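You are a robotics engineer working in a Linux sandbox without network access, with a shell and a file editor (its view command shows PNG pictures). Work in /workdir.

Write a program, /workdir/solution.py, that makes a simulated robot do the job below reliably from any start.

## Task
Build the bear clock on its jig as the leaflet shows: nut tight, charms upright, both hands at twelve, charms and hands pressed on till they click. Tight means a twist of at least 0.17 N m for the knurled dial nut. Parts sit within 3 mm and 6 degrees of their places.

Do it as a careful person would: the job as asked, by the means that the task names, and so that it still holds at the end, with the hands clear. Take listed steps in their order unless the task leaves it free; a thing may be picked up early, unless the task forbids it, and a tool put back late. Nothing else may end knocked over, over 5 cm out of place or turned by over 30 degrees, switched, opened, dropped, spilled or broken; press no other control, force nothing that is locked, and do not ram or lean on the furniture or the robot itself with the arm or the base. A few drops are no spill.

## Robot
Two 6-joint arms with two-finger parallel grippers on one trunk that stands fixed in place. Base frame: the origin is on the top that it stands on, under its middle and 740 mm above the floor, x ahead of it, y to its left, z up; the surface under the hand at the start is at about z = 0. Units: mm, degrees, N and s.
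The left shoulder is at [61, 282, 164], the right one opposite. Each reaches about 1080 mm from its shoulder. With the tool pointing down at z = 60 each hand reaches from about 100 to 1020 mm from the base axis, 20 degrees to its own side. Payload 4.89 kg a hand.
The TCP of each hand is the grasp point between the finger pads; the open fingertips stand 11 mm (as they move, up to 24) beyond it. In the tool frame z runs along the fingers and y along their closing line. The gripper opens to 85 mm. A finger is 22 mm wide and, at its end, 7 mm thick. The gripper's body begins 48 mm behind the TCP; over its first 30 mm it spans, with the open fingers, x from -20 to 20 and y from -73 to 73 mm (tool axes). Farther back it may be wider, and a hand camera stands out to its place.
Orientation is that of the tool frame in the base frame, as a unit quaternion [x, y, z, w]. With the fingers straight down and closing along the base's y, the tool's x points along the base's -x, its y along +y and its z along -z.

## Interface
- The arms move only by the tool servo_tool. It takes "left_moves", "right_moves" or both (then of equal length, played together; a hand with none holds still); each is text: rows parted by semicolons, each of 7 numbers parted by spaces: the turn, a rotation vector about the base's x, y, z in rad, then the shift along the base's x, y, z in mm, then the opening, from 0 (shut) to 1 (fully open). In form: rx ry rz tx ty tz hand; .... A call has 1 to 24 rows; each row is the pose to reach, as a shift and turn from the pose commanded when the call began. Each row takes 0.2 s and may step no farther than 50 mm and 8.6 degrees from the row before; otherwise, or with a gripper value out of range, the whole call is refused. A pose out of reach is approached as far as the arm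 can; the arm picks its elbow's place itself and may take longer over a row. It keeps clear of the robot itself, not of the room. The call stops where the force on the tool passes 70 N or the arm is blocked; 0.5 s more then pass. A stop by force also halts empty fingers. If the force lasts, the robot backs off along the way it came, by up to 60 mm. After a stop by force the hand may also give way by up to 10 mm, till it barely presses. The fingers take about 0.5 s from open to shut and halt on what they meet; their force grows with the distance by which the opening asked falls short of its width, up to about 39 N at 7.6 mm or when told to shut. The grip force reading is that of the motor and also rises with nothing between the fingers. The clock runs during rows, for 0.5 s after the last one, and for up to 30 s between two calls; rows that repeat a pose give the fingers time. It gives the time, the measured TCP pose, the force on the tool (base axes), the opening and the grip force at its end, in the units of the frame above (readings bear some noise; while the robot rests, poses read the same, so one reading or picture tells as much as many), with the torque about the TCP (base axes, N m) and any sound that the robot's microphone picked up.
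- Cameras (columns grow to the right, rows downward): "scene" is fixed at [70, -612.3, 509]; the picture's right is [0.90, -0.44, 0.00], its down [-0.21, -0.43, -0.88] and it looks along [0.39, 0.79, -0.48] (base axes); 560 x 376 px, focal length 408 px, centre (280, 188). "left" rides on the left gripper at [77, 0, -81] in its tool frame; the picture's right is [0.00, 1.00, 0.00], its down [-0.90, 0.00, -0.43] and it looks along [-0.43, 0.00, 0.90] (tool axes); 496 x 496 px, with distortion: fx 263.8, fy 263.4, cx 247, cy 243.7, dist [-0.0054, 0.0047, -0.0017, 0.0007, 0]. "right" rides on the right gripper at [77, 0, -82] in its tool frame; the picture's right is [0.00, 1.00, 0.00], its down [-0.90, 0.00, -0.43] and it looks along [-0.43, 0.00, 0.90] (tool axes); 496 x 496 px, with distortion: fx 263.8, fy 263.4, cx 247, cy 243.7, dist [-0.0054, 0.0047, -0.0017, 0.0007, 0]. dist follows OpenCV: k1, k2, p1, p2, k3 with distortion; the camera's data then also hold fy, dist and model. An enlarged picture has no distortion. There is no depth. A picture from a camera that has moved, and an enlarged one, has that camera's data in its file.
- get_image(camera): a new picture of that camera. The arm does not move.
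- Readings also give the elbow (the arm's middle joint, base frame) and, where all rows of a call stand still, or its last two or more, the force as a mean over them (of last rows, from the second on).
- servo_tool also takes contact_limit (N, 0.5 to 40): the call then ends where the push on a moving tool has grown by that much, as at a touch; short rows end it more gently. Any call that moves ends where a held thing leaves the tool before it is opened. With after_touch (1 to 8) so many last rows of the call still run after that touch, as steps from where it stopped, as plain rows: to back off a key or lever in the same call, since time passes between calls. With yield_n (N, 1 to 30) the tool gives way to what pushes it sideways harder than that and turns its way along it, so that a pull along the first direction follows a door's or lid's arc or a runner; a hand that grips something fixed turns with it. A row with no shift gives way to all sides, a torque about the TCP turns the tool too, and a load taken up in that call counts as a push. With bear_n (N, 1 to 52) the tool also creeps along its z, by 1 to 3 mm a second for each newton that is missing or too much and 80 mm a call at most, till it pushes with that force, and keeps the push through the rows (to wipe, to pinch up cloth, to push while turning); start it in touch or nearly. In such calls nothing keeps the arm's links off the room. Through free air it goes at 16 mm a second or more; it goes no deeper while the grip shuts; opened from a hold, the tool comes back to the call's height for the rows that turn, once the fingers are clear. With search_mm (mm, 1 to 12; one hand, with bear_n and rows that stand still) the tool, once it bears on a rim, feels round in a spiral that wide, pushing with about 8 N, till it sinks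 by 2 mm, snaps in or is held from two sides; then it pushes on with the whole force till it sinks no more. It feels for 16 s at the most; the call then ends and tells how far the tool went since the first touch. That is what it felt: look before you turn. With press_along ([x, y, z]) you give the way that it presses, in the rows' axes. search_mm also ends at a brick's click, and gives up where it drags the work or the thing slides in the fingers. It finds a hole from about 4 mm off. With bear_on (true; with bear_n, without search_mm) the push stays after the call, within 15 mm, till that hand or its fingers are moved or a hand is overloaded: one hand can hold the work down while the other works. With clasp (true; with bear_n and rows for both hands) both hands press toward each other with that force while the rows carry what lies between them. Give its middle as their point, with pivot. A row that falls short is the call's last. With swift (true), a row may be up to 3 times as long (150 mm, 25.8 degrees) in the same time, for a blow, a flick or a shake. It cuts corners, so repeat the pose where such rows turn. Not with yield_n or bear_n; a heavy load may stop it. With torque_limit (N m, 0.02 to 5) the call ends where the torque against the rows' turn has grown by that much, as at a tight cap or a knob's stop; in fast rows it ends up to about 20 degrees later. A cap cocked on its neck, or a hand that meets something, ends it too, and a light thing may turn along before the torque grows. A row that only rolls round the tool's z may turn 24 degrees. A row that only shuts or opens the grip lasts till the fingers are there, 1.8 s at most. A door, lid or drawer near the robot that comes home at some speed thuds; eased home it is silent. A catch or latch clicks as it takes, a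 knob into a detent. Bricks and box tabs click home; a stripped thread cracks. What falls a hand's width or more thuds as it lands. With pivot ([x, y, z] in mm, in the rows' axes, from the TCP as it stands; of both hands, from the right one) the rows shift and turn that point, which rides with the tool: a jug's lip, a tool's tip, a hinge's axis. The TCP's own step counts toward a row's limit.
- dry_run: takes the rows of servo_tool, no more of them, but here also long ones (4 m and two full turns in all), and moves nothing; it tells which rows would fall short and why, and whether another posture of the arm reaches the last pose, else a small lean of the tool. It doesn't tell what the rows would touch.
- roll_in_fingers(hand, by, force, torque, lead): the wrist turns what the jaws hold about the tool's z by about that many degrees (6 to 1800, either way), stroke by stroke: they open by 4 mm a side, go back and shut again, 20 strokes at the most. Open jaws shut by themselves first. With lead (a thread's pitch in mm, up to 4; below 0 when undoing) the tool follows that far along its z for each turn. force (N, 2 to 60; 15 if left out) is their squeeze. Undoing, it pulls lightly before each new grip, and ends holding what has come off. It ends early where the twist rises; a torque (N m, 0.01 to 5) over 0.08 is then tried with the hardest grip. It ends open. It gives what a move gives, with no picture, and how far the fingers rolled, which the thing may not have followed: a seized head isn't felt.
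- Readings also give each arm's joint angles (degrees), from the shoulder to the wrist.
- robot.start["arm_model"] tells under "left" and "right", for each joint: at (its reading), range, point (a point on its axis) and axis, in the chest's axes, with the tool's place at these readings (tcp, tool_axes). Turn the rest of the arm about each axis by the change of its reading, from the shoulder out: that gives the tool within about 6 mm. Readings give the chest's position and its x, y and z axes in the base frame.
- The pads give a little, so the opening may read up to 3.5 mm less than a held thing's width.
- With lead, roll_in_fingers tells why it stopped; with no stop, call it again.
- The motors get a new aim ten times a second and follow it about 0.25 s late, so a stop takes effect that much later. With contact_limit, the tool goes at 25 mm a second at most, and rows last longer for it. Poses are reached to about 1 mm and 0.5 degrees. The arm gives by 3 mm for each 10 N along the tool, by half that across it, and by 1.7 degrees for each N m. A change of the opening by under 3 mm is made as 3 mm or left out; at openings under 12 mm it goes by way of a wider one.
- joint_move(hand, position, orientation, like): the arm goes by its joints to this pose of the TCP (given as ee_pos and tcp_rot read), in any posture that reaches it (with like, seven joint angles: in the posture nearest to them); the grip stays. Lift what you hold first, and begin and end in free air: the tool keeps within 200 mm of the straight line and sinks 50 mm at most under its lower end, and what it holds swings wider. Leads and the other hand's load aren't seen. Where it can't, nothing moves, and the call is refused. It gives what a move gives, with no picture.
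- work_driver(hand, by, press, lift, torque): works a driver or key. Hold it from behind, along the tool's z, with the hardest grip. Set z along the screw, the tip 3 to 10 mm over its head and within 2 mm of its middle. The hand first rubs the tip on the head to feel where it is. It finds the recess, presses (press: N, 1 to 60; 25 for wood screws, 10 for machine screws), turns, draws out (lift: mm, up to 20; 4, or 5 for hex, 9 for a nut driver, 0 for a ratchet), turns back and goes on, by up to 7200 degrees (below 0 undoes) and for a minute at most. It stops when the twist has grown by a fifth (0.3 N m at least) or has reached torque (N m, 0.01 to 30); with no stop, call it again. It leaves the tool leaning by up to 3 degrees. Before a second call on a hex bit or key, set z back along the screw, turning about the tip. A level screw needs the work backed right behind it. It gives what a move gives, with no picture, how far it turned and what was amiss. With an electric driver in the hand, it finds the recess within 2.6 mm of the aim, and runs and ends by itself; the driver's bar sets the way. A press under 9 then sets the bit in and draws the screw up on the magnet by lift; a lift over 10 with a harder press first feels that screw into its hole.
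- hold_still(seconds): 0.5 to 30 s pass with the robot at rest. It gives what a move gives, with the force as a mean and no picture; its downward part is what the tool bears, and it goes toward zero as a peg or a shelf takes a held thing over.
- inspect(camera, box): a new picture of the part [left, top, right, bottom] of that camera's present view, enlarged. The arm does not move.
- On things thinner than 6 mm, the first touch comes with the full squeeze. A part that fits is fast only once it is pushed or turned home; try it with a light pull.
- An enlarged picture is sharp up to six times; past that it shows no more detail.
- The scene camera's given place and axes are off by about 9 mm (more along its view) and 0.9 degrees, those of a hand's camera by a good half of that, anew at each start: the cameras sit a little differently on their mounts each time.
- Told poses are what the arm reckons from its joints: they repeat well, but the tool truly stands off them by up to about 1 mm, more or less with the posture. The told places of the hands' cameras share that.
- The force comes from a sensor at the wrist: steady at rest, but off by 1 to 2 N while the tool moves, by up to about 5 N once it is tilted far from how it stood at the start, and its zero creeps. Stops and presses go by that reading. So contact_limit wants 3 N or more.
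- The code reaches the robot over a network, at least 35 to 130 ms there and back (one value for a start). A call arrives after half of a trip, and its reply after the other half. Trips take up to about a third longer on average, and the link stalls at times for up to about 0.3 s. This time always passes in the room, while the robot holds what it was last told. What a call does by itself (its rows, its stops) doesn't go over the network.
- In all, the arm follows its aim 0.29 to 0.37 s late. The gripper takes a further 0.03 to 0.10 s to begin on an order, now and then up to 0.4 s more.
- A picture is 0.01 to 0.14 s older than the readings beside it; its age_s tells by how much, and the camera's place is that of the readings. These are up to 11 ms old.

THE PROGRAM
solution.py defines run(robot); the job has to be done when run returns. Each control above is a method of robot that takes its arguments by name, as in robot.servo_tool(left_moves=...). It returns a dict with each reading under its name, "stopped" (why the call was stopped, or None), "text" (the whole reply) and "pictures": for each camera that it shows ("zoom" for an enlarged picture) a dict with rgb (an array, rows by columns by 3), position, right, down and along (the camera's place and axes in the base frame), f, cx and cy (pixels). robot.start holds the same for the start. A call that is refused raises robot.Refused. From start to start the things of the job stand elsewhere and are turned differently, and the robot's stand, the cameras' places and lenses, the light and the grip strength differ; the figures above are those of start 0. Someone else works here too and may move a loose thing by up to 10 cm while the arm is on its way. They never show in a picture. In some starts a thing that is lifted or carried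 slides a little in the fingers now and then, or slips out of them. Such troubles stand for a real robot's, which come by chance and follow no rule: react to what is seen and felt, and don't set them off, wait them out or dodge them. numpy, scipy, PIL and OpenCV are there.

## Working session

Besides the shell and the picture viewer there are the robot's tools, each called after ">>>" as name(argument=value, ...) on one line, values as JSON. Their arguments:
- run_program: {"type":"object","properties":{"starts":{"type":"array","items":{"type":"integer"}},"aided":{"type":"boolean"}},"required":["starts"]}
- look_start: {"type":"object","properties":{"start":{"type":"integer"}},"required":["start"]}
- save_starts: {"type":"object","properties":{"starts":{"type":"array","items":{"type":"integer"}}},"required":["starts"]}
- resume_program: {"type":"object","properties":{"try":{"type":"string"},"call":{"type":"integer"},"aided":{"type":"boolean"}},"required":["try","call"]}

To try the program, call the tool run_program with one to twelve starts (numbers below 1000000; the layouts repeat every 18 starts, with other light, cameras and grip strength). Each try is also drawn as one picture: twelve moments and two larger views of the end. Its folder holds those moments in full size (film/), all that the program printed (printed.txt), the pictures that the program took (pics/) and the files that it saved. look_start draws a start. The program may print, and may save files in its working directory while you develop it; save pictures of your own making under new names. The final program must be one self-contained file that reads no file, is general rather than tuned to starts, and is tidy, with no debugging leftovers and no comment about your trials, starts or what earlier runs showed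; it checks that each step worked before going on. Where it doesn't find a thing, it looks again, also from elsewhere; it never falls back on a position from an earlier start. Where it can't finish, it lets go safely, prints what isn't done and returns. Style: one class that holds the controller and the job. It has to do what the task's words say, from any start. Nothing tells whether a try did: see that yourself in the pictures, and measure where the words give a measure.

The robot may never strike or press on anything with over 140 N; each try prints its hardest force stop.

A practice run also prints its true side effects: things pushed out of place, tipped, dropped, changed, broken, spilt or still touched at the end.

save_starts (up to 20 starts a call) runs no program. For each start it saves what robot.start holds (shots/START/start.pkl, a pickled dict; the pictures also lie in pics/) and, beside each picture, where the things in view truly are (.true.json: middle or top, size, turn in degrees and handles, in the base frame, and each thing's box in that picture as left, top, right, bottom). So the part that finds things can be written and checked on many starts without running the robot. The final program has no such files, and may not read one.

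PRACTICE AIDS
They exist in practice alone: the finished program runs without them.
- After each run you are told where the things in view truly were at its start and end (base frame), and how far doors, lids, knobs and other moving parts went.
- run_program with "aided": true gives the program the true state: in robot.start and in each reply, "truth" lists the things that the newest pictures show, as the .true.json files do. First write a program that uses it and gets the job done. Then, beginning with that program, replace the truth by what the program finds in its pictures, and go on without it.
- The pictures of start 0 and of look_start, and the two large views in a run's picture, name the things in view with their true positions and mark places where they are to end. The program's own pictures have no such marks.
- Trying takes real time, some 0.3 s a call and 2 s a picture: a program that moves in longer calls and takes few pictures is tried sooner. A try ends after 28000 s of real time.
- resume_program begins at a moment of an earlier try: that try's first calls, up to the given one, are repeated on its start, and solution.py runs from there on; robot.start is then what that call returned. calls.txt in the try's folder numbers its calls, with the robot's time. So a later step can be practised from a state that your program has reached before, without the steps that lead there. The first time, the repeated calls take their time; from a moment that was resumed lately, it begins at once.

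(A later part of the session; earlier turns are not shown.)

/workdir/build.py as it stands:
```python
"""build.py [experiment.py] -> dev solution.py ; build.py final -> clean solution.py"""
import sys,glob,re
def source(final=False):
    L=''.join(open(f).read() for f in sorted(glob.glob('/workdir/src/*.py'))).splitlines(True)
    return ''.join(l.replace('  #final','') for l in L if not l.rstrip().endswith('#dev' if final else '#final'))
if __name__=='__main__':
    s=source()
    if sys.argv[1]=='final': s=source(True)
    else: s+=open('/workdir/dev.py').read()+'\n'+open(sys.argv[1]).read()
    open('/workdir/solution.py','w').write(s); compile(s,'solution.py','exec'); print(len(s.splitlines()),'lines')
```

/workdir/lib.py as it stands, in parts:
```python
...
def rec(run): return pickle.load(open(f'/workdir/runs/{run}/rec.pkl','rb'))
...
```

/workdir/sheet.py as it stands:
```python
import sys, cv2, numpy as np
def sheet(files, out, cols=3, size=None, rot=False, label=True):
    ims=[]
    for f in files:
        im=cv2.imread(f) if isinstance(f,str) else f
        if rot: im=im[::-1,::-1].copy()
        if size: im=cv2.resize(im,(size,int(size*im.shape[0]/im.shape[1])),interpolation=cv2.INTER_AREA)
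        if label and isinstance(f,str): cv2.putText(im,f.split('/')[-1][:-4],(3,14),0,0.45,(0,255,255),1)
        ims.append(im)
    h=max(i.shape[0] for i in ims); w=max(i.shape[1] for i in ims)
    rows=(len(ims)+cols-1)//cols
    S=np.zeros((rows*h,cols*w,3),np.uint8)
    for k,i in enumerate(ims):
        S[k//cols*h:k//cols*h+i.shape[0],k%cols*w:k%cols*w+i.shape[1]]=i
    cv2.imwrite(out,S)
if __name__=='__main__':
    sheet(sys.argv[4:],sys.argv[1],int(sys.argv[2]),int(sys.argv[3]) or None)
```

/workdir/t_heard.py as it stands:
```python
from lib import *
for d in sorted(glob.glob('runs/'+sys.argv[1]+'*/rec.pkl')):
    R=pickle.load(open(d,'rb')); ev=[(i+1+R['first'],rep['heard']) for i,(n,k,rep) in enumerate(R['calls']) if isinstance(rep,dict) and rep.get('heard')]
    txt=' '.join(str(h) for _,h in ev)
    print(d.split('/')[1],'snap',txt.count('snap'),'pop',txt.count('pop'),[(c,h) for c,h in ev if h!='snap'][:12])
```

View /workdir/tmp/a1.png

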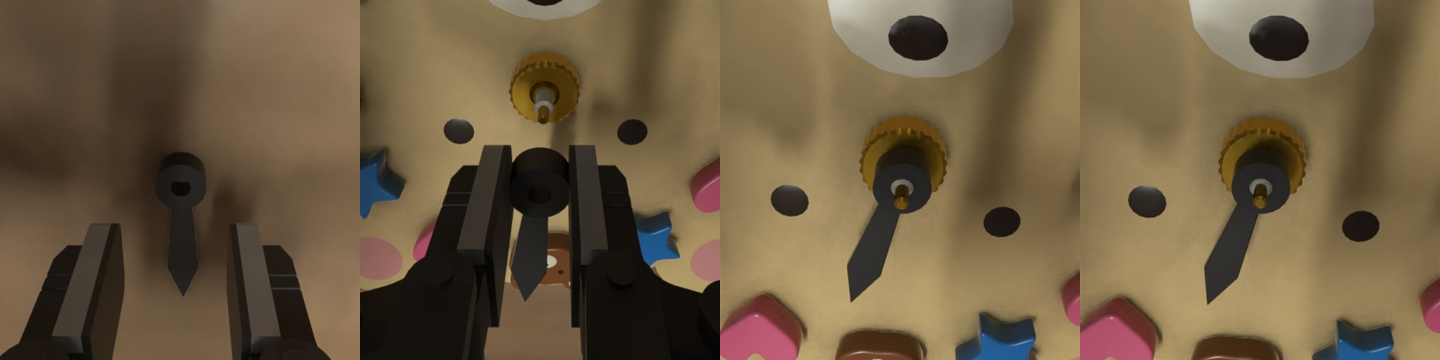

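View /workdir/tmp/a.png

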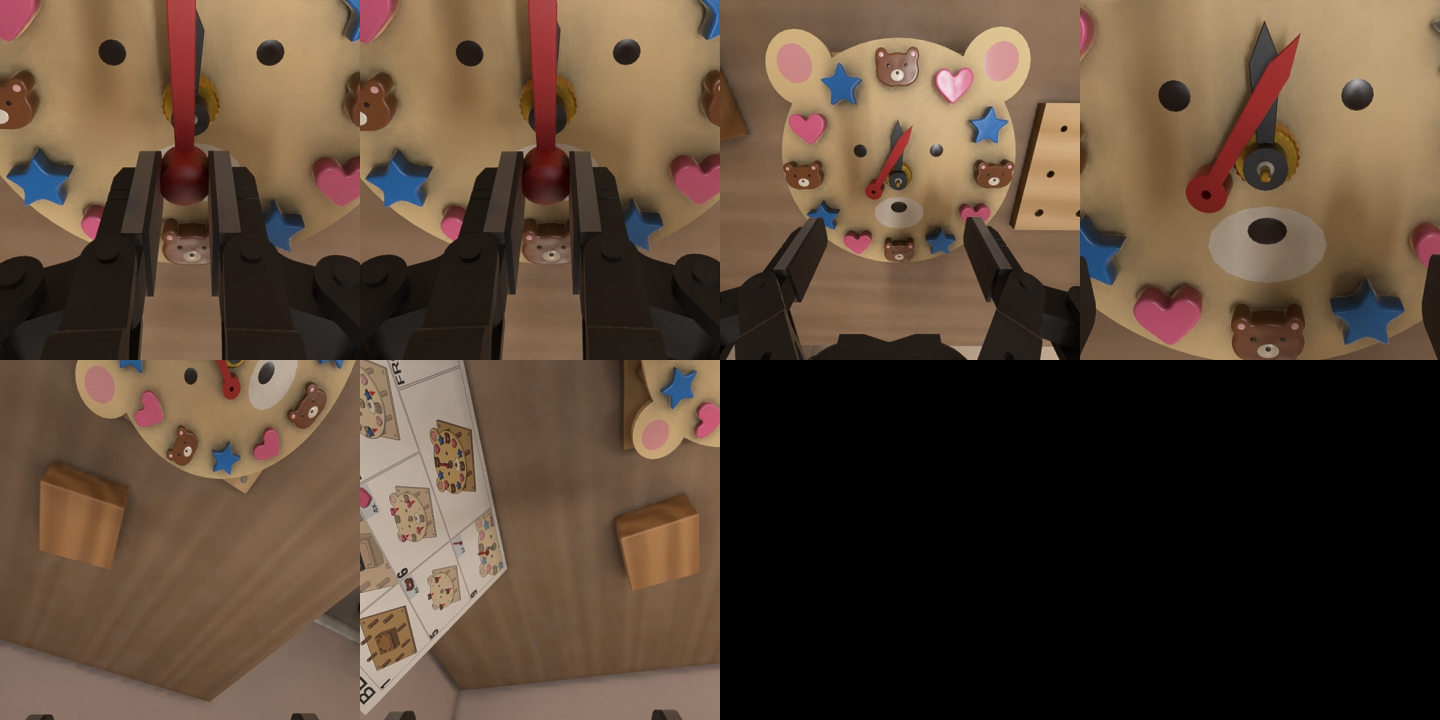

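```bash
cd /workdir && export OMP_NUM_THREADS=1 && cat > t_ins.py <<'E'
import sys,glob,re,collections
S=collections.defaultdict(list)
for d in sorted(sum([glob.glob(f'/workdir/runs/{r}_start*') for r in sys.argv[1:]],[])):
    step=None; L=[]
    for l in list(open(d+'/log.txt'))+['0 0 ===== end']:
        w=l.split()
        if len(w)<3 or not w[0].isdigit(): continue
        if w[2]=='=====':
            if step: S[step].append((d.split('/')[-1].replace('_start','/'),L))
            step=w[3]; L=[]
        elif w[2] in('pushed','held','SEARCHED','TURN','PRESS','RECOVER','seated','set'): L.append((w[2],l))
for k,v in S.items():
    if k=='dial': continue
    c=collections.Counter()
    for d,L in v:
        n=[a for a,_ in L]
        c['n']+=1; c['push>1']+=n.count('pushed')>1; c['turn']+='TURN' in n; c['press']+='PRESS' in n; c['search']+='SEARCHED' in n
    print(k,dict(c))
for k in ('hour','minute'):
    for d,L in S[k]:
        print(k,d,' | '.join(re.sub(r'\s+',' ',l[12:]).replace('held ','H').replace('pushed ','P').replace('seated %s hand'%k,'S').split('] r')[0][:58] for a,l in L[:4] if a!='RECOVER'))
E
python3 t_ins.py 030 031 | cut -c1-230; python3 - <<'E'
from lib import *
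R=rec('031_start69')
for c in (717,727,728,729,739,805,816):
    r=R['calls'][c-1][2]; print(c,r['right_torque'],r['right_ft_force'],r['right_grip_force'],r.get('heard'))
E
```

```text
movement {'n': 24, 'push>1': 13, 'turn': 0, 'press': 0, 'search': 9}
nut {'n': 23, 'push>1': 0, 'turn': 0, 'press': 0, 'search': 0}
bear {'n': 92, 'push>1': 14, 'turn': 1, 'press': 2, 'search': 2}
heart {'n': 90, 'push>1': 11, 'turn': 6, 'press': 4, 'search': 1}
star {'n': 82, 'push>1': 14, 'turn': 0, 'press': 6, 'search': 4}
hour {'n': 20, 'push>1': 3, 'turn': 3, 'press': 0, 'search': 1}
minute {'n': 19, 'push>1': 10, 'turn': 3, 'press': 5, 'search': 2}
hour 030/56 H0.96 0.96 [-0.03 -0.52 -0.85] [ 0. -0. -5.74]  | P22 [-0.37 -0.4 -0.13] ['snap'] False  | S 0.86 (-0.0 -0.0 -0.2 yaw -0.4 tilt 0.0) 
hour 030/63 H0.5 0.75 [ 0.74 -1.02 -0.29] [ 0.13 -1.03 -5.65]  | P22 [-0.03 0.03 -0.21] ['snap' | S 0.73 (-0.3 -0.1 -0.7 yaw -0.5 tilt 0.0) 
hour 030/64 H0.84 0.84 [ 1.24 -0.47 -0.74] [ 0. -0. -0.81]  | P22 [0.42 0.49 0.2 ] ['snap'] ipper_width: 14.8  | S 0.86 (-0.1 -0.1 -0.4 yaw -0.4 tilt 0.0) 
hour 030/65 H0.91 0.91 [-0.72 -0.62 -0.92] [-0. 0. -2.58]  | P22 [ 0.34 -0.25 -0.16] ['snap'] False  | S 0.88 (-0.2 -0.1 -0.4 yaw 0.4 tilt 0.0) 
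hour 030/67 H0.85 0.85 [ 1.08 -0.27 0.28] [-0. 0. -1.02]  | P22 [-0.19 0.56 9.35] [] False  | H0.8 0.8 [ 0.25 -0.37 -0.77] [-0.07 3.59 -0.5 ]  | P22 [0.37 0.48 9.04] [] False 
hour 030/68 H0.85 0.85 [ 0.33 -0.42 1.13] [-0. 0. -0.68]  | P22 [-0.23 -0.26 -0.33] ['snap'] False  | S 0.75 (0.1 0.1 -0.4 yaw -0.3 tilt 0.0) 
hour 030/69 H0.91 0.91 [-0.16 0.23 -1.09] [ 0. -0. 7.64]  | P22 [ 0.01 0.22 -0.33] ['snap'] gripper_width: 15.2  | S 0.89 (-0.0 -0.0 -0.2 yaw 2.8 tilt 0.0) 
hour 030/70 H0.92 0.92 [ 0.79 -0.26 -1.13] [-0. -0. -4.59]  | P22 [ 0.38 -0.01 2.4 ] [] False  | P32 [ 0.28 0.09 -2.2 ] ['snap'] ight_gripper_width: 30.4  | S 0.85 (0.1 0.0 -0.1 yaw -1.3 tilt 0.0) 
hour 031/58 H0.9 0.9 [ 0.26 0.73 -0.29] [-0. -0. 0.75]  | P22 [ 0.11 -0.23 -0.14] ['snap'] False  | S 0.83 (0.3 0.0 0.2 yaw 0.2 tilt 0.0) 
hour 031/61 H0.85 0.85 [ 0.23 0.73 -0.93] [-0. -0. 1.1]  | P22 [ 0.23 0.28 -2.55] ['snap'] False  | S 0.91 (-0.1 -0.1 0.1 yaw 0.2 tilt 0.0) 
hour 031/62 H0.92 0.92 [ 0.65 -0.52 -1.19] [ 0. -0. -0.55]  | P22 [-0.22 0.08 -0.13] ['snap' | S 0.8 (-0.0 -0.1 -0.7 yaw 0.1 tilt 0.0) 
hour 031/65 H0.49 0.5 [ 0.38 -0.48 -0.86] [-0.02 0.75 -9.12]  | P22 [ 0.39 -0.12 -0.87] ['snap'] gripper_width: 15.6  | S 0.79 (0.2 -0.1 0.4 yaw 3.7 tilt 0.0) 
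hour 031/67 H0.89 0.89 [-0.21 -1.14 0.03] [ 0. -0. -0.7]  | P22 [-0.03 -0.38 -0.5 ] ['snap'] False  | S 0.9 (0.1 -0.0 0.1 yaw 0.0 tilt 0.0) 
hour 031/69 H0.89 0.89 [-0.89 -0.3 -0.11] [0. 0. 6.74]  | P22 [ 0.06 -0.13 -2.22] ['snap' | S 0.87 (-0.1 -0.0 0.2 yaw -13.4 tilt 0.0)  | TURN HOME 
hour 031/71 H0.45 0.5 [ 0.28 0.24 -1.19] [0. 1.81 0.56]  | P22 [ 0.49 -0.1 -0.4 ] ['snap'] False  | S 0.86 (-0.1 -0.0 -0.0 yaw 11.9 tilt 0.0)  | TURN HOME 
hour 031/72 H0.84 0.84 [-0.38 0.62 -0.97] [ 0. -0. -0.41]  | P22 [ 0.77 -0.07 -2.47] ['snap'] False  | S 0.83 (0.1 0.0 0.2 yaw 0.1 tilt 0.0) 
hour 031/73 H0.93 0.93 [-1.39 -0.14 -0.95] [ 0. -0. 0.6]  | P22 [ 0.36 -0.04 4.38] [] False  | P32 [ 0.06 -0.04 -2.72] ['snap'] t_gripper_width: 31.3  | S 0.85 (0.0 -0.0 -0.3 yaw -0.9 tilt 0.0) 
hour 031/75 H0.94 0.94 [1.49 0.23 0.42] [0. 0. 1.77]  | P22 [ 0.39 0.09 -0.3 ] ['snap'] False  | S 0.88 (-0.1 0.1 -0.1 yaw -0.0 tilt 0.0) 
hour 031/77 H0.87 0.87 [ 0.09 0.02 -0.12] [-0. 0. -0.34]  | P22 [ 0.35 0.05 -0.54] ['snap'] False  | S 0.91 (-0.1 -0.0 0.3 yaw -0.1 tilt 0.0) 
hour 031/78 H0.96 0.96 [-0.17 1.02 -0.89] [0. 0. 0.78]  | P22 [ 0.3 -0.06 -0.34] ['snap'] False  | S 0.9 (-0.0 0.0 0.3 yaw -0.1 tilt 0.0) 
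minute 030/56 H0.95 0.95 [ 0.55 -0.19 -0.63] [-0. 0. -0.41]  | P22 [-0.41 0.14 0.08] ['snap'] False  | S 0.86 (-0.0 -0.1 0.0 yaw 0.2 tilt 0.0) 
minute 030/63 H0.82 0.89 [ 0.69 -0.18 -0.54] [ 0.02 0.71 -0.38]  | P22 [0.45 0.09 6.17] [] False  | H0.89 0.89 [0.16 0.01 0.3 ] [-0. 0. 0.07]  | P22 [ 0.22 -0.03 -0.4 ] ['snap'] gripper_width: 15.6 
minute 030/64 H0.92 0.92 [ 0.34 -0.25 -1.17] [-0. 0. -0.45]  | P22 [0.47 0.11 0.32] ['snap'] False  | S 0.88 (-0.2 0.0 -0.5 yaw -0.2 tilt 0.0) 
minute 030/65 H0.85 0.85 [ 1.02 -0.49 -1.48] [ 0. -0. -0.1]  | P22 [0.8 0.52 6.39] [] False  | H0.73 0.78 [-0.59 0.07 0.69] [0.05 4.85 3.8 ] 
minute 030/67 H0.9 0.9 [-0.46 -0.09 -0.78] [-0. 0. -0.11]  | P22 [-0.09 -0.14 0.28] ['snap'] 102.8, 90.1, 85.6]  | S 0.86 (0.1 -0.1 0.2 yaw 0.0 tilt 0.0) 
minute 030/68 H0.91 0.91 [ 0.28 -0.56 -0.18] [-0. -0. -1.51]  | P22 [ 0.17 -0.43 -0.4 ] ['snap'] False  | S 0.81 (0.2 0.0 -0.5 yaw -0.3 tilt 0.0) 
minute 030/69 
minute 030/70 H0.95 0.95 [-0.1 -0.55 -0.71] [ 0. 0. -0.27]  | P22 [0.07 0.18 6.98] [] False  | H0.95 0.95 [-0.02 0.04 -0.06] [-0. 0. -0.09]  | P22 [0.41 0.02 0.27] ['snap'] False 
minute 031/58 H0.8 0.8 [ 0.81 0.14 -1.96] [0. 0. 0.57]  | P22 [-0.33 -0.43 6.64] [] False  | H0.82 0.82 [-0.24 0.23 -0.03] [0. 0. 0.01]  | P22 [-0.36 -0.67 -0.16] ['snap'] False 
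minute 031/61 H0.75 0.75 [-0.66 0.04 -0.72] [-0. 0. -0.95]  | P22 [ 0.39 1.02 -2.76] [] False  | P32 [ 0.09 0.02 -4.76] [] , -0.01]  | S 0.71 (0.1 -0.0 1.2 yaw -0.0 tilt 0.0) 
minute 031/62 H0.79 0.79 [ 0.89 -0.59 -1.43] [ 0. 0. -0.79]  | P22 [1.66 0.19 3.79] [] False  | P32 [-0.14 -0.01 -3.81] [] .02]  | S 0.69 (-0.2 -0.0 1.4 yaw 2.9 tilt 0.0) 
minute 031/65 H0.8 0.8 [ 0.3 -0.96 -2.47] [ 0. -0. -0.5]  | P22 [ 0.95 -0.02 0.95] [] 0.01]  | P32 [ 0.55 -0.12 -2.45] [] .02]  | S 0.67 (0.2 -0.0 2.1 yaw 8.8 tilt 0.0) 
minute 031/67 H0.82 0.82 [ 0.25 -0.68 -1. ] [0. 0. 0.46]  | P22 [0.04 0.05 6.49] [] False  | H0.81 0.81 [-0.05 -0.07 -0.11] [0. 0. 0.05]  | P22 [-0.18 -0.3 0.3 ] ['snap'] ipper_width: 16.1 
minute 031/71 H0.87 0.87 [ 1.42 0.08 -0.65] [-0. 0. 0.09]  | P22 [-0.46 0.28 0.52] ['snap'] False  | S 0.72 (-0.1 -0.1 -0.0 yaw -0.2 tilt 0.0) 
minute 031/72 H0.68 0.68 [-0.2 0.91 -0.42] [0. 0. 0.32]  | P22 [ 0.27 -0.12 -3.44] ['snap'] ht_gripper_width: 35.2  | S 0.7 (0.1 -0.0 0.1 yaw 0.1 tilt 0.0) 
minute 031/73 H0.72 0.75 [-0.02 -0.35 -1.91] [0.01 0.5 0.64]  | P22 [ 1.61 -0.46 5.51] [] False  | H0.46 0.73 [ 0.05 0.04 -1.29] [-0.09 15.83 0.22]  | P22 [0.73 0.19 4.97] [] False 
minute 031/75 H0.82 0.82 [ 2.08 0.17 -1.43] [ 0. 0. -0.21]  | P22 [0.39 0.26 0.62] ['snap'] False  | S 0.89 (-0.2 0.0 -0.3 yaw -0.1 tilt 0.0) 
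minute 031/77 H0.78 0.78 [ 1.62 -0.87 -0.36] [0. 0. 0.76]  | P22 [0.08 0.39 0.02] ['snap'] False  | S 0.81 (-0.2 0.0 -0.5 yaw 0.4 tilt 0.0) 
minute 031/78 H0.72 0.72 [ 1.11 -0.8 -1.15] [-0. 0. -0.19]  | P22 [-0.58 0.5 6.82] [] False  | H0.68 0.7 [ 5.28 0.64 -5.09] [ 0.04 -4.97 -0.08]  | P22 [-2.03 1.42 2.3 ] [] False 
717 [-0.25, 0.19, 0.0] [-0.9, -4.0, 15.1] 26.3 snap
727 [-0.15, 0.17, 0.0] [1.3, -0.5, 1.3] 26.7 None
728 [-0.02, 0.14, -0.06] [1.5, 0.6, 1.0] 26.5 None
729 [-0.06, 0.1, 0.0] [0.8, 0.3, 0.8] 0.0 None
739 [-0.19, 0.07, -0.16] [0.7, 0.2, 1.1] 27.2 None
805 [-0.12, 0.14, -0.18] [1.1, -1.1, 3.4] 26.7 None
816 [-0.13, 0.21, -0.15] [-0.8, -1.4, 3.4] 26.7 None
```

```bash
cd /workdir && f() { echo "== $1 $2"; awk -v k="===== $2" '/=====/{f=0} index($0,k){f=1} f && $1 ~ /^[0-9]+$/' runs/$1/log.txt | grep -E "held|pushed|SEARCH|seated|TURN|PRESS|shut" | sed 's/\] r.*//; s/  */ /g' | cut -c1-100; }; f 031_start71 hour; f 031_start65 hour; f 031_start65 minute; f 031_start62 minute; f 031_start61 minute; f 031_start73 minute; f 030_start67 hour;  f 030_start65 minute; sed -n 131,149p src/b_models.py
```

```text
== 031_start71 hour
 815 1325.8 shut 16.0 15.93
 819 1331.1 held 0.45 0.5 [ 0.28 0.24 -1.19] [0. 1.81 0.56]
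 826 1341.7 pushed 22 [ 0.49 -0.1 -0.4 ] ['snap'] False
 832 1347.2 seated hour hand 0.86 (-0.1 -0.0 -0.0 yaw 11.9 tilt 0.0)
 832 1347.2 TURN HOME
 836 1353.5 shut 16.0 15.6
 843 1360.5 seated hour hand 0.88 (-0.1 -0.0 -0.0 yaw 11.9 tilt 0.0)
 843 1360.5 TURN HOME
 847 1366.6 shut 16.0 15.6
 854 1374.0 seated hour hand 0.84 (-0.1 -0.0 -0.1 yaw 12.0 tilt 0.0)
 854 1374.0 TURN HOME
 858 1380.3 shut 16.0 15.6
 865 1387.9 seated hour hand 0.82 (-0.1 -0.0 0.0 yaw 12.0 tilt 0.0)
 865 1387.9 TURN HOME
 869 1394.2 shut 16.0 15.6
 876 1401.3 seated hour hand 0.79 (-0.1 -0.0 -0.1 yaw 12.0 tilt 0.0)
 876 1401.3 TURN HOME
 880 1407.7 shut 16.0 15.6
 887 1415.1 seated hour hand 0.79 (-0.1 -0.0 -0.1 yaw 12.0 tilt 0.0)
 887 1415.1 TURN HOME
 891 1421.6 shut 16.0 15.6
 898 1429.0 seated hour hand 0.78 (-0.1 -0.0 -0.1 yaw 12.1 tilt 0.0)
 898 1429.0 TURN HOME
 902 1435.7 shut 16.0 15.6
 909 1443.3 seated hour hand 0.76 (0.1 -0.1 -0.2 yaw 2.2 tilt 0.0)
== 031_start65 hour
 740 1216.6 shut 15.9 15.93
 741 1218.1 RECOVER hour hand [441.98 11.97 0. ] stopped in row 4 (right hand): the held thing left 
 762 1244.0 shut 15.9 15.93
 766 1249.5 held 0.49 0.5 [ 0.38 -0.48 -0.86] [-0.02 0.75 -9.12]
 773 1260.6 pushed 22 [ 0.39 -0.12 -0.87] ['snap'] gripper_width: 15.6
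 779 1266.8 seated hour hand 0.79 (0.2 -0.1 0.4 yaw 3.7 tilt 0.0)
 779 1266.8 TURN HOME
 783 1272.5 shut 15.6 15.6
 790 1279.0 seated hour hand 0.78 (0.2 -0.1 0.3 yaw 3.7 tilt 0.0)
 790 1279.0 TURN HOME
 794 1285.0 shut 15.6 15.6
 801 1291.8 seated hour hand 0.79 (0.2 -0.1 0.4 yaw 3.7 tilt 0.0)
 801 1291.8 TURN HOME
 805 1297.8 shut 15.6 15.6
 812 1304.6 seated hour hand 0.82 (0.2 -0.1 0.3 yaw 3.7 tilt 0.0)
 812 1304.6 TURN HOME
 816 1310.6 shut 15.6 15.6
 823 1317.6 seated hour hand 0.82 (0.2 -0.1 0.3 yaw 3.8 tilt 0.0)
== 031_start65 minute
 837 1337.0 shut 15.9 15.91
 841 1343.1 held 0.8 0.8 [ 0.3 -0.96 -2.47] [ 0. -0. -0.5]
 848 1353.7 pushed 22 [ 0.95 -0.02 0.95] [] 0.01]
 849 1357.3 pushed 32 [ 0.55 -0.12 -2.45] [] .02]
 855 1363.7 seated minute hand 0.67 (0.2 -0.0 2.1 yaw 8.8 tilt 0.0)
 855 1363.7 TURN HOME
 859 1370.0 shut 15.9 15.6
 866 1376.6 seated minute hand 0.62 (0.2 -0.0 2.3 yaw -0.1 tilt 0.0)
 866 1376.6 PRESS ON
 869 1385.5 pushed 38 [ 0.21 0.75 -0.19] ['snap'] t_gripper_width: 3.6
 875 1390.6 seated minute hand 0.86 (0.2 -0.1 0.3 yaw 1.1 tilt 0.0)
== 031_start62 minute
 941 1673.7 shut 16.0 15.91
 945 1679.9 held 0.79 0.79 [ 0.89 -0.59 -1.43] [ 0. 0. -0.79]
 952 1691.2 pushed 22 [1.66 0.19 3.79] [] False
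 953 1695.7 pushed 32 [-0.14 -0.01 -3.81] [] .02]
 959 1702.3 seated minute hand 0.69 (-0.2 -0.0 1.4 yaw 2.9 tilt 0.0)
 959 1702.3 PRESS ON
 962 1710.7 pushed 38 [-0.12 0.28 -0.71] ['snap'] _gripper_width: 6.8
 968 1716.1 seated minute hand 0.71 (-0.0 -0.1 -0.7 yaw 3.6 tilt 0.0)
 968 1716.1 TURN HOME
 972 1722.7 shut 16.0 16.0
 979 1729.9 seated minute hand 0.73 (0.0 -0.1 -1.1 yaw -0.8 tilt 0.0)
== 031_start61 minute
 918 1548.7 shut 16.1 15.91
 922 1556.0 held 0.75 0.75 [-0.66 0.04 -0.72] [-0. 0. -0.95]
 929 1566.8 pushed 22 [ 0.39 1.02 -2.76] [] False
 930 1569.7 pushed 32 [ 0.09 0.02 -4.76] [] , -0.01]
 936 1575.9 seated minute hand 0.71 (0.1 -0.0 1.2 yaw -0.0 tilt 0.0)
 936 1575.9 PRESS ON
 939 1583.6 pushed 38 [0.81 0.31 0.56] ['snap'] False
 945 1588.4 seated minute hand 0.77 (0.1 0.1 -0.0 yaw -0.1 tilt 0.0)
== 031_start73 minute
 704 1141.4 shut 16.0 15.91
 708 1148.7 held 0.72 0.75 [-0.02 -0.35 -1.91] [0.01 0.5 0.64]
 715 1158.1 pushed 22 [ 1.61 -0.46 5.51] [] False
 719 1161.6 held 0.46 0.73 [ 0.05 0.04 -1.29] [-0.09 15.83 0.22]
 723 1168.0 pushed 22 [0.73 0.19 4.97] [] False
 724 1175.3 SEARCHED [0.53 0.79 1.47] []
 725 1179.6 pushed 32 [ 0.43 0.59 -1.93] [] False
 731 1185.0 seated minute hand 0.68 (0.1 -0.0 1.3 yaw -3.0 tilt 0.0)
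 731 1185.0 PRESS ON
 734 1193.6 pushed 38 [ 0.39 -0.37 0.21] ['snap'] False
 740 1198.8 seated minute hand 0.77 (0.0 -0.0 -0.4 yaw -3.6 tilt 0.0)
 740 1198.8 TURN HOME
 744 1204.8 shut 16.0 16.0
 751 1211.9 seated minute hand 0.81 (-0.0 -0.0 -0.4 yaw 1.0 tilt 0.0)
== 030_start67 hour
 680 1238.7 shut 14.7 15.93
 684 1244.3 held 0.85 0.85 [ 1.08 -0.27 0.28] [-0. 0. -1.02]
 688 1251.0 pushed 22 [-0.19 0.56 9.35] [] False
 692 1254.9 held 0.8 0.8 [ 0.25 -0.37 -0.77] [-0.07 3.59 -0.5 ]
 699 1265.4 pushed 22 [0.37 0.48 9.04] [] False
 700 1269.8 SEARCHED [ 0.07 -0.12 0.24] ['snap']
 705 1273.8 seated hour hand 0.82 (0.3 0.1 0.0 yaw 0.4 tilt 0.0)
== 030_start65 minute
 683 1139.0 shut 15.6 15.91
 687 1145.3 held 0.85 0.85 [ 1.02 -0.49 -1.48] [ 0. -0. -0.1]
 691 1151.9 pushed 22 [0.8 0.52 6.39] [] False
 695 1155.3 held 0.73 0.78 [-0.59 0.07 0.69] [0.05 4.85 3.8 ]
 702 1165.5 pushed 22 [-0.12 -0.37 5.77] [] False
 703 1175.3 SEARCHED [ 0.48 -0.27 -0.53] []
 704 1178.8 pushed 32 [ 0.78 0.23 -1.23] [] 0.0]
 709 1183.6 seated minute hand 0.67 (-0.1 -0.1 1.5 yaw -3.3 tilt 0.0)
 709 1183.6 PRESS ON
 712 1191.3 pushed 38 [-0.48 0.4 -0.01] ['snap'] t_gripper_width: 4.8
 717 1194.7 seated minute hand 0.79 (-0.2 -0.1 -0.3 yaw -3.1 tilt 0.0)
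def shape_of(layers, spacing=1.0):
    edges = []
    for outline, low, high in layers:
        count = int(np.linalg.norm(outline - np.roll(outline, 1, 0), axis=1).sum() / spacing)
        edges += [along(outline, low, count), along(outline, high, count)]
        edges += [[[x, y, z, 0, 0, 1] for x, y in outline] for z in np.arange(low + 0.7, high, 1.4 * spacing)]
    return Record(layers=layers, edges=np.vstack(edges))


def part_model(layers, length, area, directions=dict.fromkeys(range(0, 360, 6), 0), peg=0.0, period=360, front=(), details=(), hub=False):
    corners = np.vstack([lifted(outline, z) for outline, *heights in layers for z in heights])
    middle = np.array([0, 0, np.mean(layers[0][1:])])
    return Record(**vars(shape_of(layers, 1.6 if length[1] > 50 else 1.0)), length=length, area=area, period=period,
                  corners=corners, middle=middle, hull=np.vstack([corners, lifted(ring(peg, 8), 0)]),
                  front=np.reshape(front, (-1, 6)), back=circle(peg, 0, 40)[:40 if peg else 0],
                  details=[shape_of(layers, 0.7) for layers in details],
                  grips=grips_on(layers[0][0], middle[2], directions) + face_grips(2 * middle[2]) * hub)
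```

```bash
cd /workdir && export OMP_NUM_THREADS=1 && python3 t_heard.py 031 | cut -c1-220; python3 - <<'E'
from lib import *
for run,cs in (('031_start71',range(890,906)),('031_start62',range(972,976)),('031_start73',range(744,748))):
  R=rec(run)
  for c in cs:
    r=R['calls'][c-1][2]
    if 'left_torque' in r and (r.get('heard') or min(r['left_gripper_width'],r['right_gripper_width'])<17): print(run,c,r['left_torque'],r['right_torque'],r.get('heard'))
E
sed -n 253,334p src/c_vision.py
```

```text
031_start58 snap 14 pop 0 []
031_start61 snap 14 pop 0 []
031_start62 snap 15 pop 1 [(973, 'pop')]
031_start65 snap 15 pop 1 [(512, 'pop')]
031_start67 snap 14 pop 0 []
031_start69 snap 14 pop 1 [(321, 'pop')]
031_start71 snap 16 pop 2 [(751, 'pop'), (903, 'pop')]
031_start72 snap 14 pop 0 []
031_start73 snap 15 pop 1 [(745, 'pop')]
031_start75 snap 14 pop 0 []
031_start77 snap 14 pop 0 []
031_start78 snap 13 pop 0 []
031_start71 891 [-0.18, 0.13, -0.01] [0.09, 0.07, 0.02] None
031_start71 892 [-0.15, 0.14, -0.01] [0.26, -0.29, 0.36] None
031_start71 902 [-0.19, 0.15, 0.0] [0.09, 0.1, 0.02] None
031_start71 903 [-0.18, 0.12, 0.0] [0.02, 0.13, 0.01] pop
031_start71 904 [-0.14, 0.19, 0.0] [0.05, 0.11, 0.0] snap
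031_start62 972 [0.08, 0.01, 0.01] [-0.04, 0.08, 0.02] None
031_start62 973 [0.06, -0.03, 0.01] [0.08, 0.03, 0.04] pop
031_start62 974 [0.08, -0.01, 0.01] [0.07, 0.09, 0.04] snap
031_start73 744 [0.17, 0.03, 0.09] [-0.05, 0.09, 0.02] None
031_start73 745 [0.18, 0.07, 0.08] [-0.06, 0.12, 0.02] pop
031_start73 746 [0.22, 0.05, 0.1] [-0.05, 0.09, 0.02] snap
def membership(picture, kind):
    """How far each pixel has the colour of a kind of part, or, for "other", of anything but wood."""
    red, yellow, bright = np.moveaxis(picture.colours, 2, 0)
    brown = ramp(red - 0.5 * yellow, 0.06, 0.15) * ramp(bright, -1.7, -1.2)
    shaded_brass = ramp(yellow - 1.2 * np.abs(red), 0.25, 0.4)
    shaded_pink = ramp(red - 2 * yellow, 0.35, 0.6) * ramp(red, 0.9, 0.7) * ramp(red, 0.1, 0.2)
    red, yellow = np.exp(red + 0.2) - 1, 1 - np.exp(-yellow - 0.25)
    brass = np.maximum(ramp(yellow - 0.9 * red, 0.22, 0.32), shaded_brass)
    grey = ramp(np.hypot(red, yellow), 0.19, 0.09)
    return {"bear": lambda: brown * ramp(yellow - 0.15 * red, 0.0, 0.04),
            "heart": lambda: np.maximum(ramp(red, 0.08, 0.2) * ramp(-yellow - 0.1 * red, -0.04, 0.04), shaded_pink),
            "star": lambda: ramp(-red, 0.0, 0.1) * ramp(-yellow, 0.0, 0.12),
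            "nut": lambda: brass,
            "minute hand": lambda: ramp(red, 0.3, 0.55) * ramp(np.abs(yellow / np.maximum(red, 0.1)), 0.2, 0.1),
            "hour hand": lambda: grey * ramp(bright, 0.35, 0.15),
            "movement": lambda: np.maximum(grey, brass),
            "other": lambda: np.max([brown, brass, grey, ramp(-red, 0.0, 0.1)], 0)}[kind]().astype(np.float32)


def blobs(picture, kind, depth):
    """Outlines (pixels) of the patches of a kind's colour, for things about depth mm from the camera."""
    grain = picture.focal / depth
    soft = cv2.GaussianBlur(membership(picture, kind) * (1 - picture.robot), (0, 0), 0.6 * grain)
    brush = cv2.getStructuringElement(cv2.MORPH_ELLIPSE, (2 * int(1.2 * grain + 0.5) + 1,) * 2)
    mask = cv2.morphologyEx((soft > 0.5).astype(np.uint8), cv2.MORPH_CLOSE, brush)
    outlines = []
    for outline in cv2.findContours(mask, cv2.RETR_EXTERNAL, cv2.CHAIN_APPROX_NONE)[0]:
        left, top, width, height = cv2.boundingRect(outline)
        if 2.2 * mask[top:top + height, left:left + width].sum() > cv2.contourArea(outline) > 60 * grain ** 2:
            outlines.append(outline[:, 0].astype(np.float32))
    return outlines


def silhouette(picture, layers, pose):
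    mask = np.zeros((PICTURE, PICTURE), np.uint8)
    for outline, *heights in layers:
        bottom, top = (project(picture, apply(pose, lifted(outline, z))) for z in heights)
        for face in [bottom, top, *np.stack([bottom, top, np.roll(top, 1, 0), np.roll(bottom, 1, 0)], 1)]:
            paint(mask, face, 255)
    return mask


def contour_edges(picture, shape, pose):
    """The edge points of a shape that form its contour in the picture, each with the outside on its left."""
    pixels = project(picture, apply(pose, shape.edges[:, :3]))
    normals = unit(project(picture, apply(pose, shape.edges[:, :3] + 0.1 * shape.edges[:, 3:])) - pixels)[:, ::-1] * [-1, 1]
    behind, ahead = sample(silhouette(picture, shape.layers, pose), pixels[:, None] + np.array([[-1.6], [1.6]]) * normals[:, None]).T / 255
    return np.c_[shape.edges[:, :3], shape.edges[:, 3:] * np.sign(behind - ahead)[:, None]][np.abs(behind - ahead) > 0.6]


def fit_part(pictures, kind, pose, slack, axes=np.eye(4), by_colour=False):
    """Fits a part to the edges in the pictures; returns its pose and a merit up to 1.

    slack tells how far it may be off, along and about the axes. by_colour first draws a rough pose
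    on to the patch of the part's colour, and counts the colour in the merit.
    """
    model, centring = KINDS[kind], shift(*KINDS[kind].middle)
    centring[:3, :3] = pose[:3, :3].T @ axes[:3, :3]
    back = inverse(centring)

    def centred(edges):
        return np.c_[apply(back, edges[:, :3]), edges[:, 3:] @ centring[:3, :3]]

    def coloured(picture, now):
        if kind not in picture.fields:
            picture.fields[kind] = cv2.GaussianBlur(membership(picture, kind), (0, 0), 1.2)
        return picture.fields[kind], centred(contour_edges(picture, model, now @ back))

    def sharp(picture, now):
        facing = apply(inverse(now @ back), picture.camera[:3, 3])[2] > model.middle[2]
        edges = [contour_edges(picture, shape, now @ back) for shape in [model] + model.details * int(facing)]
        return picture.smooth, centred(np.vstack(edges + [model.front if facing else model.back]))

    now = pose @ centring
    if by_colour:
        now = fit_pose(pictures, now, coloured, (4, 2.5, 1.5), slack=np.divide(slack, [1, 1, 1, 20, 20, 1]))[0]
    now, merit, _ = fit_pose(pictures, now, sharp, (3.0, 2.0, 1.5, 0.9, 0.6, 0.4)[by_colour:], slack=slack)
    if by_colour:
        shown = np.concatenate([picture.fields[kind][silhouette(picture, model.layers, now @ back) > 0] for picture in pictures])
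        merit *= ramp(shown.sum() / max(1, len(shown)), 0.1, 0.45)
    return now @ back, merit
```

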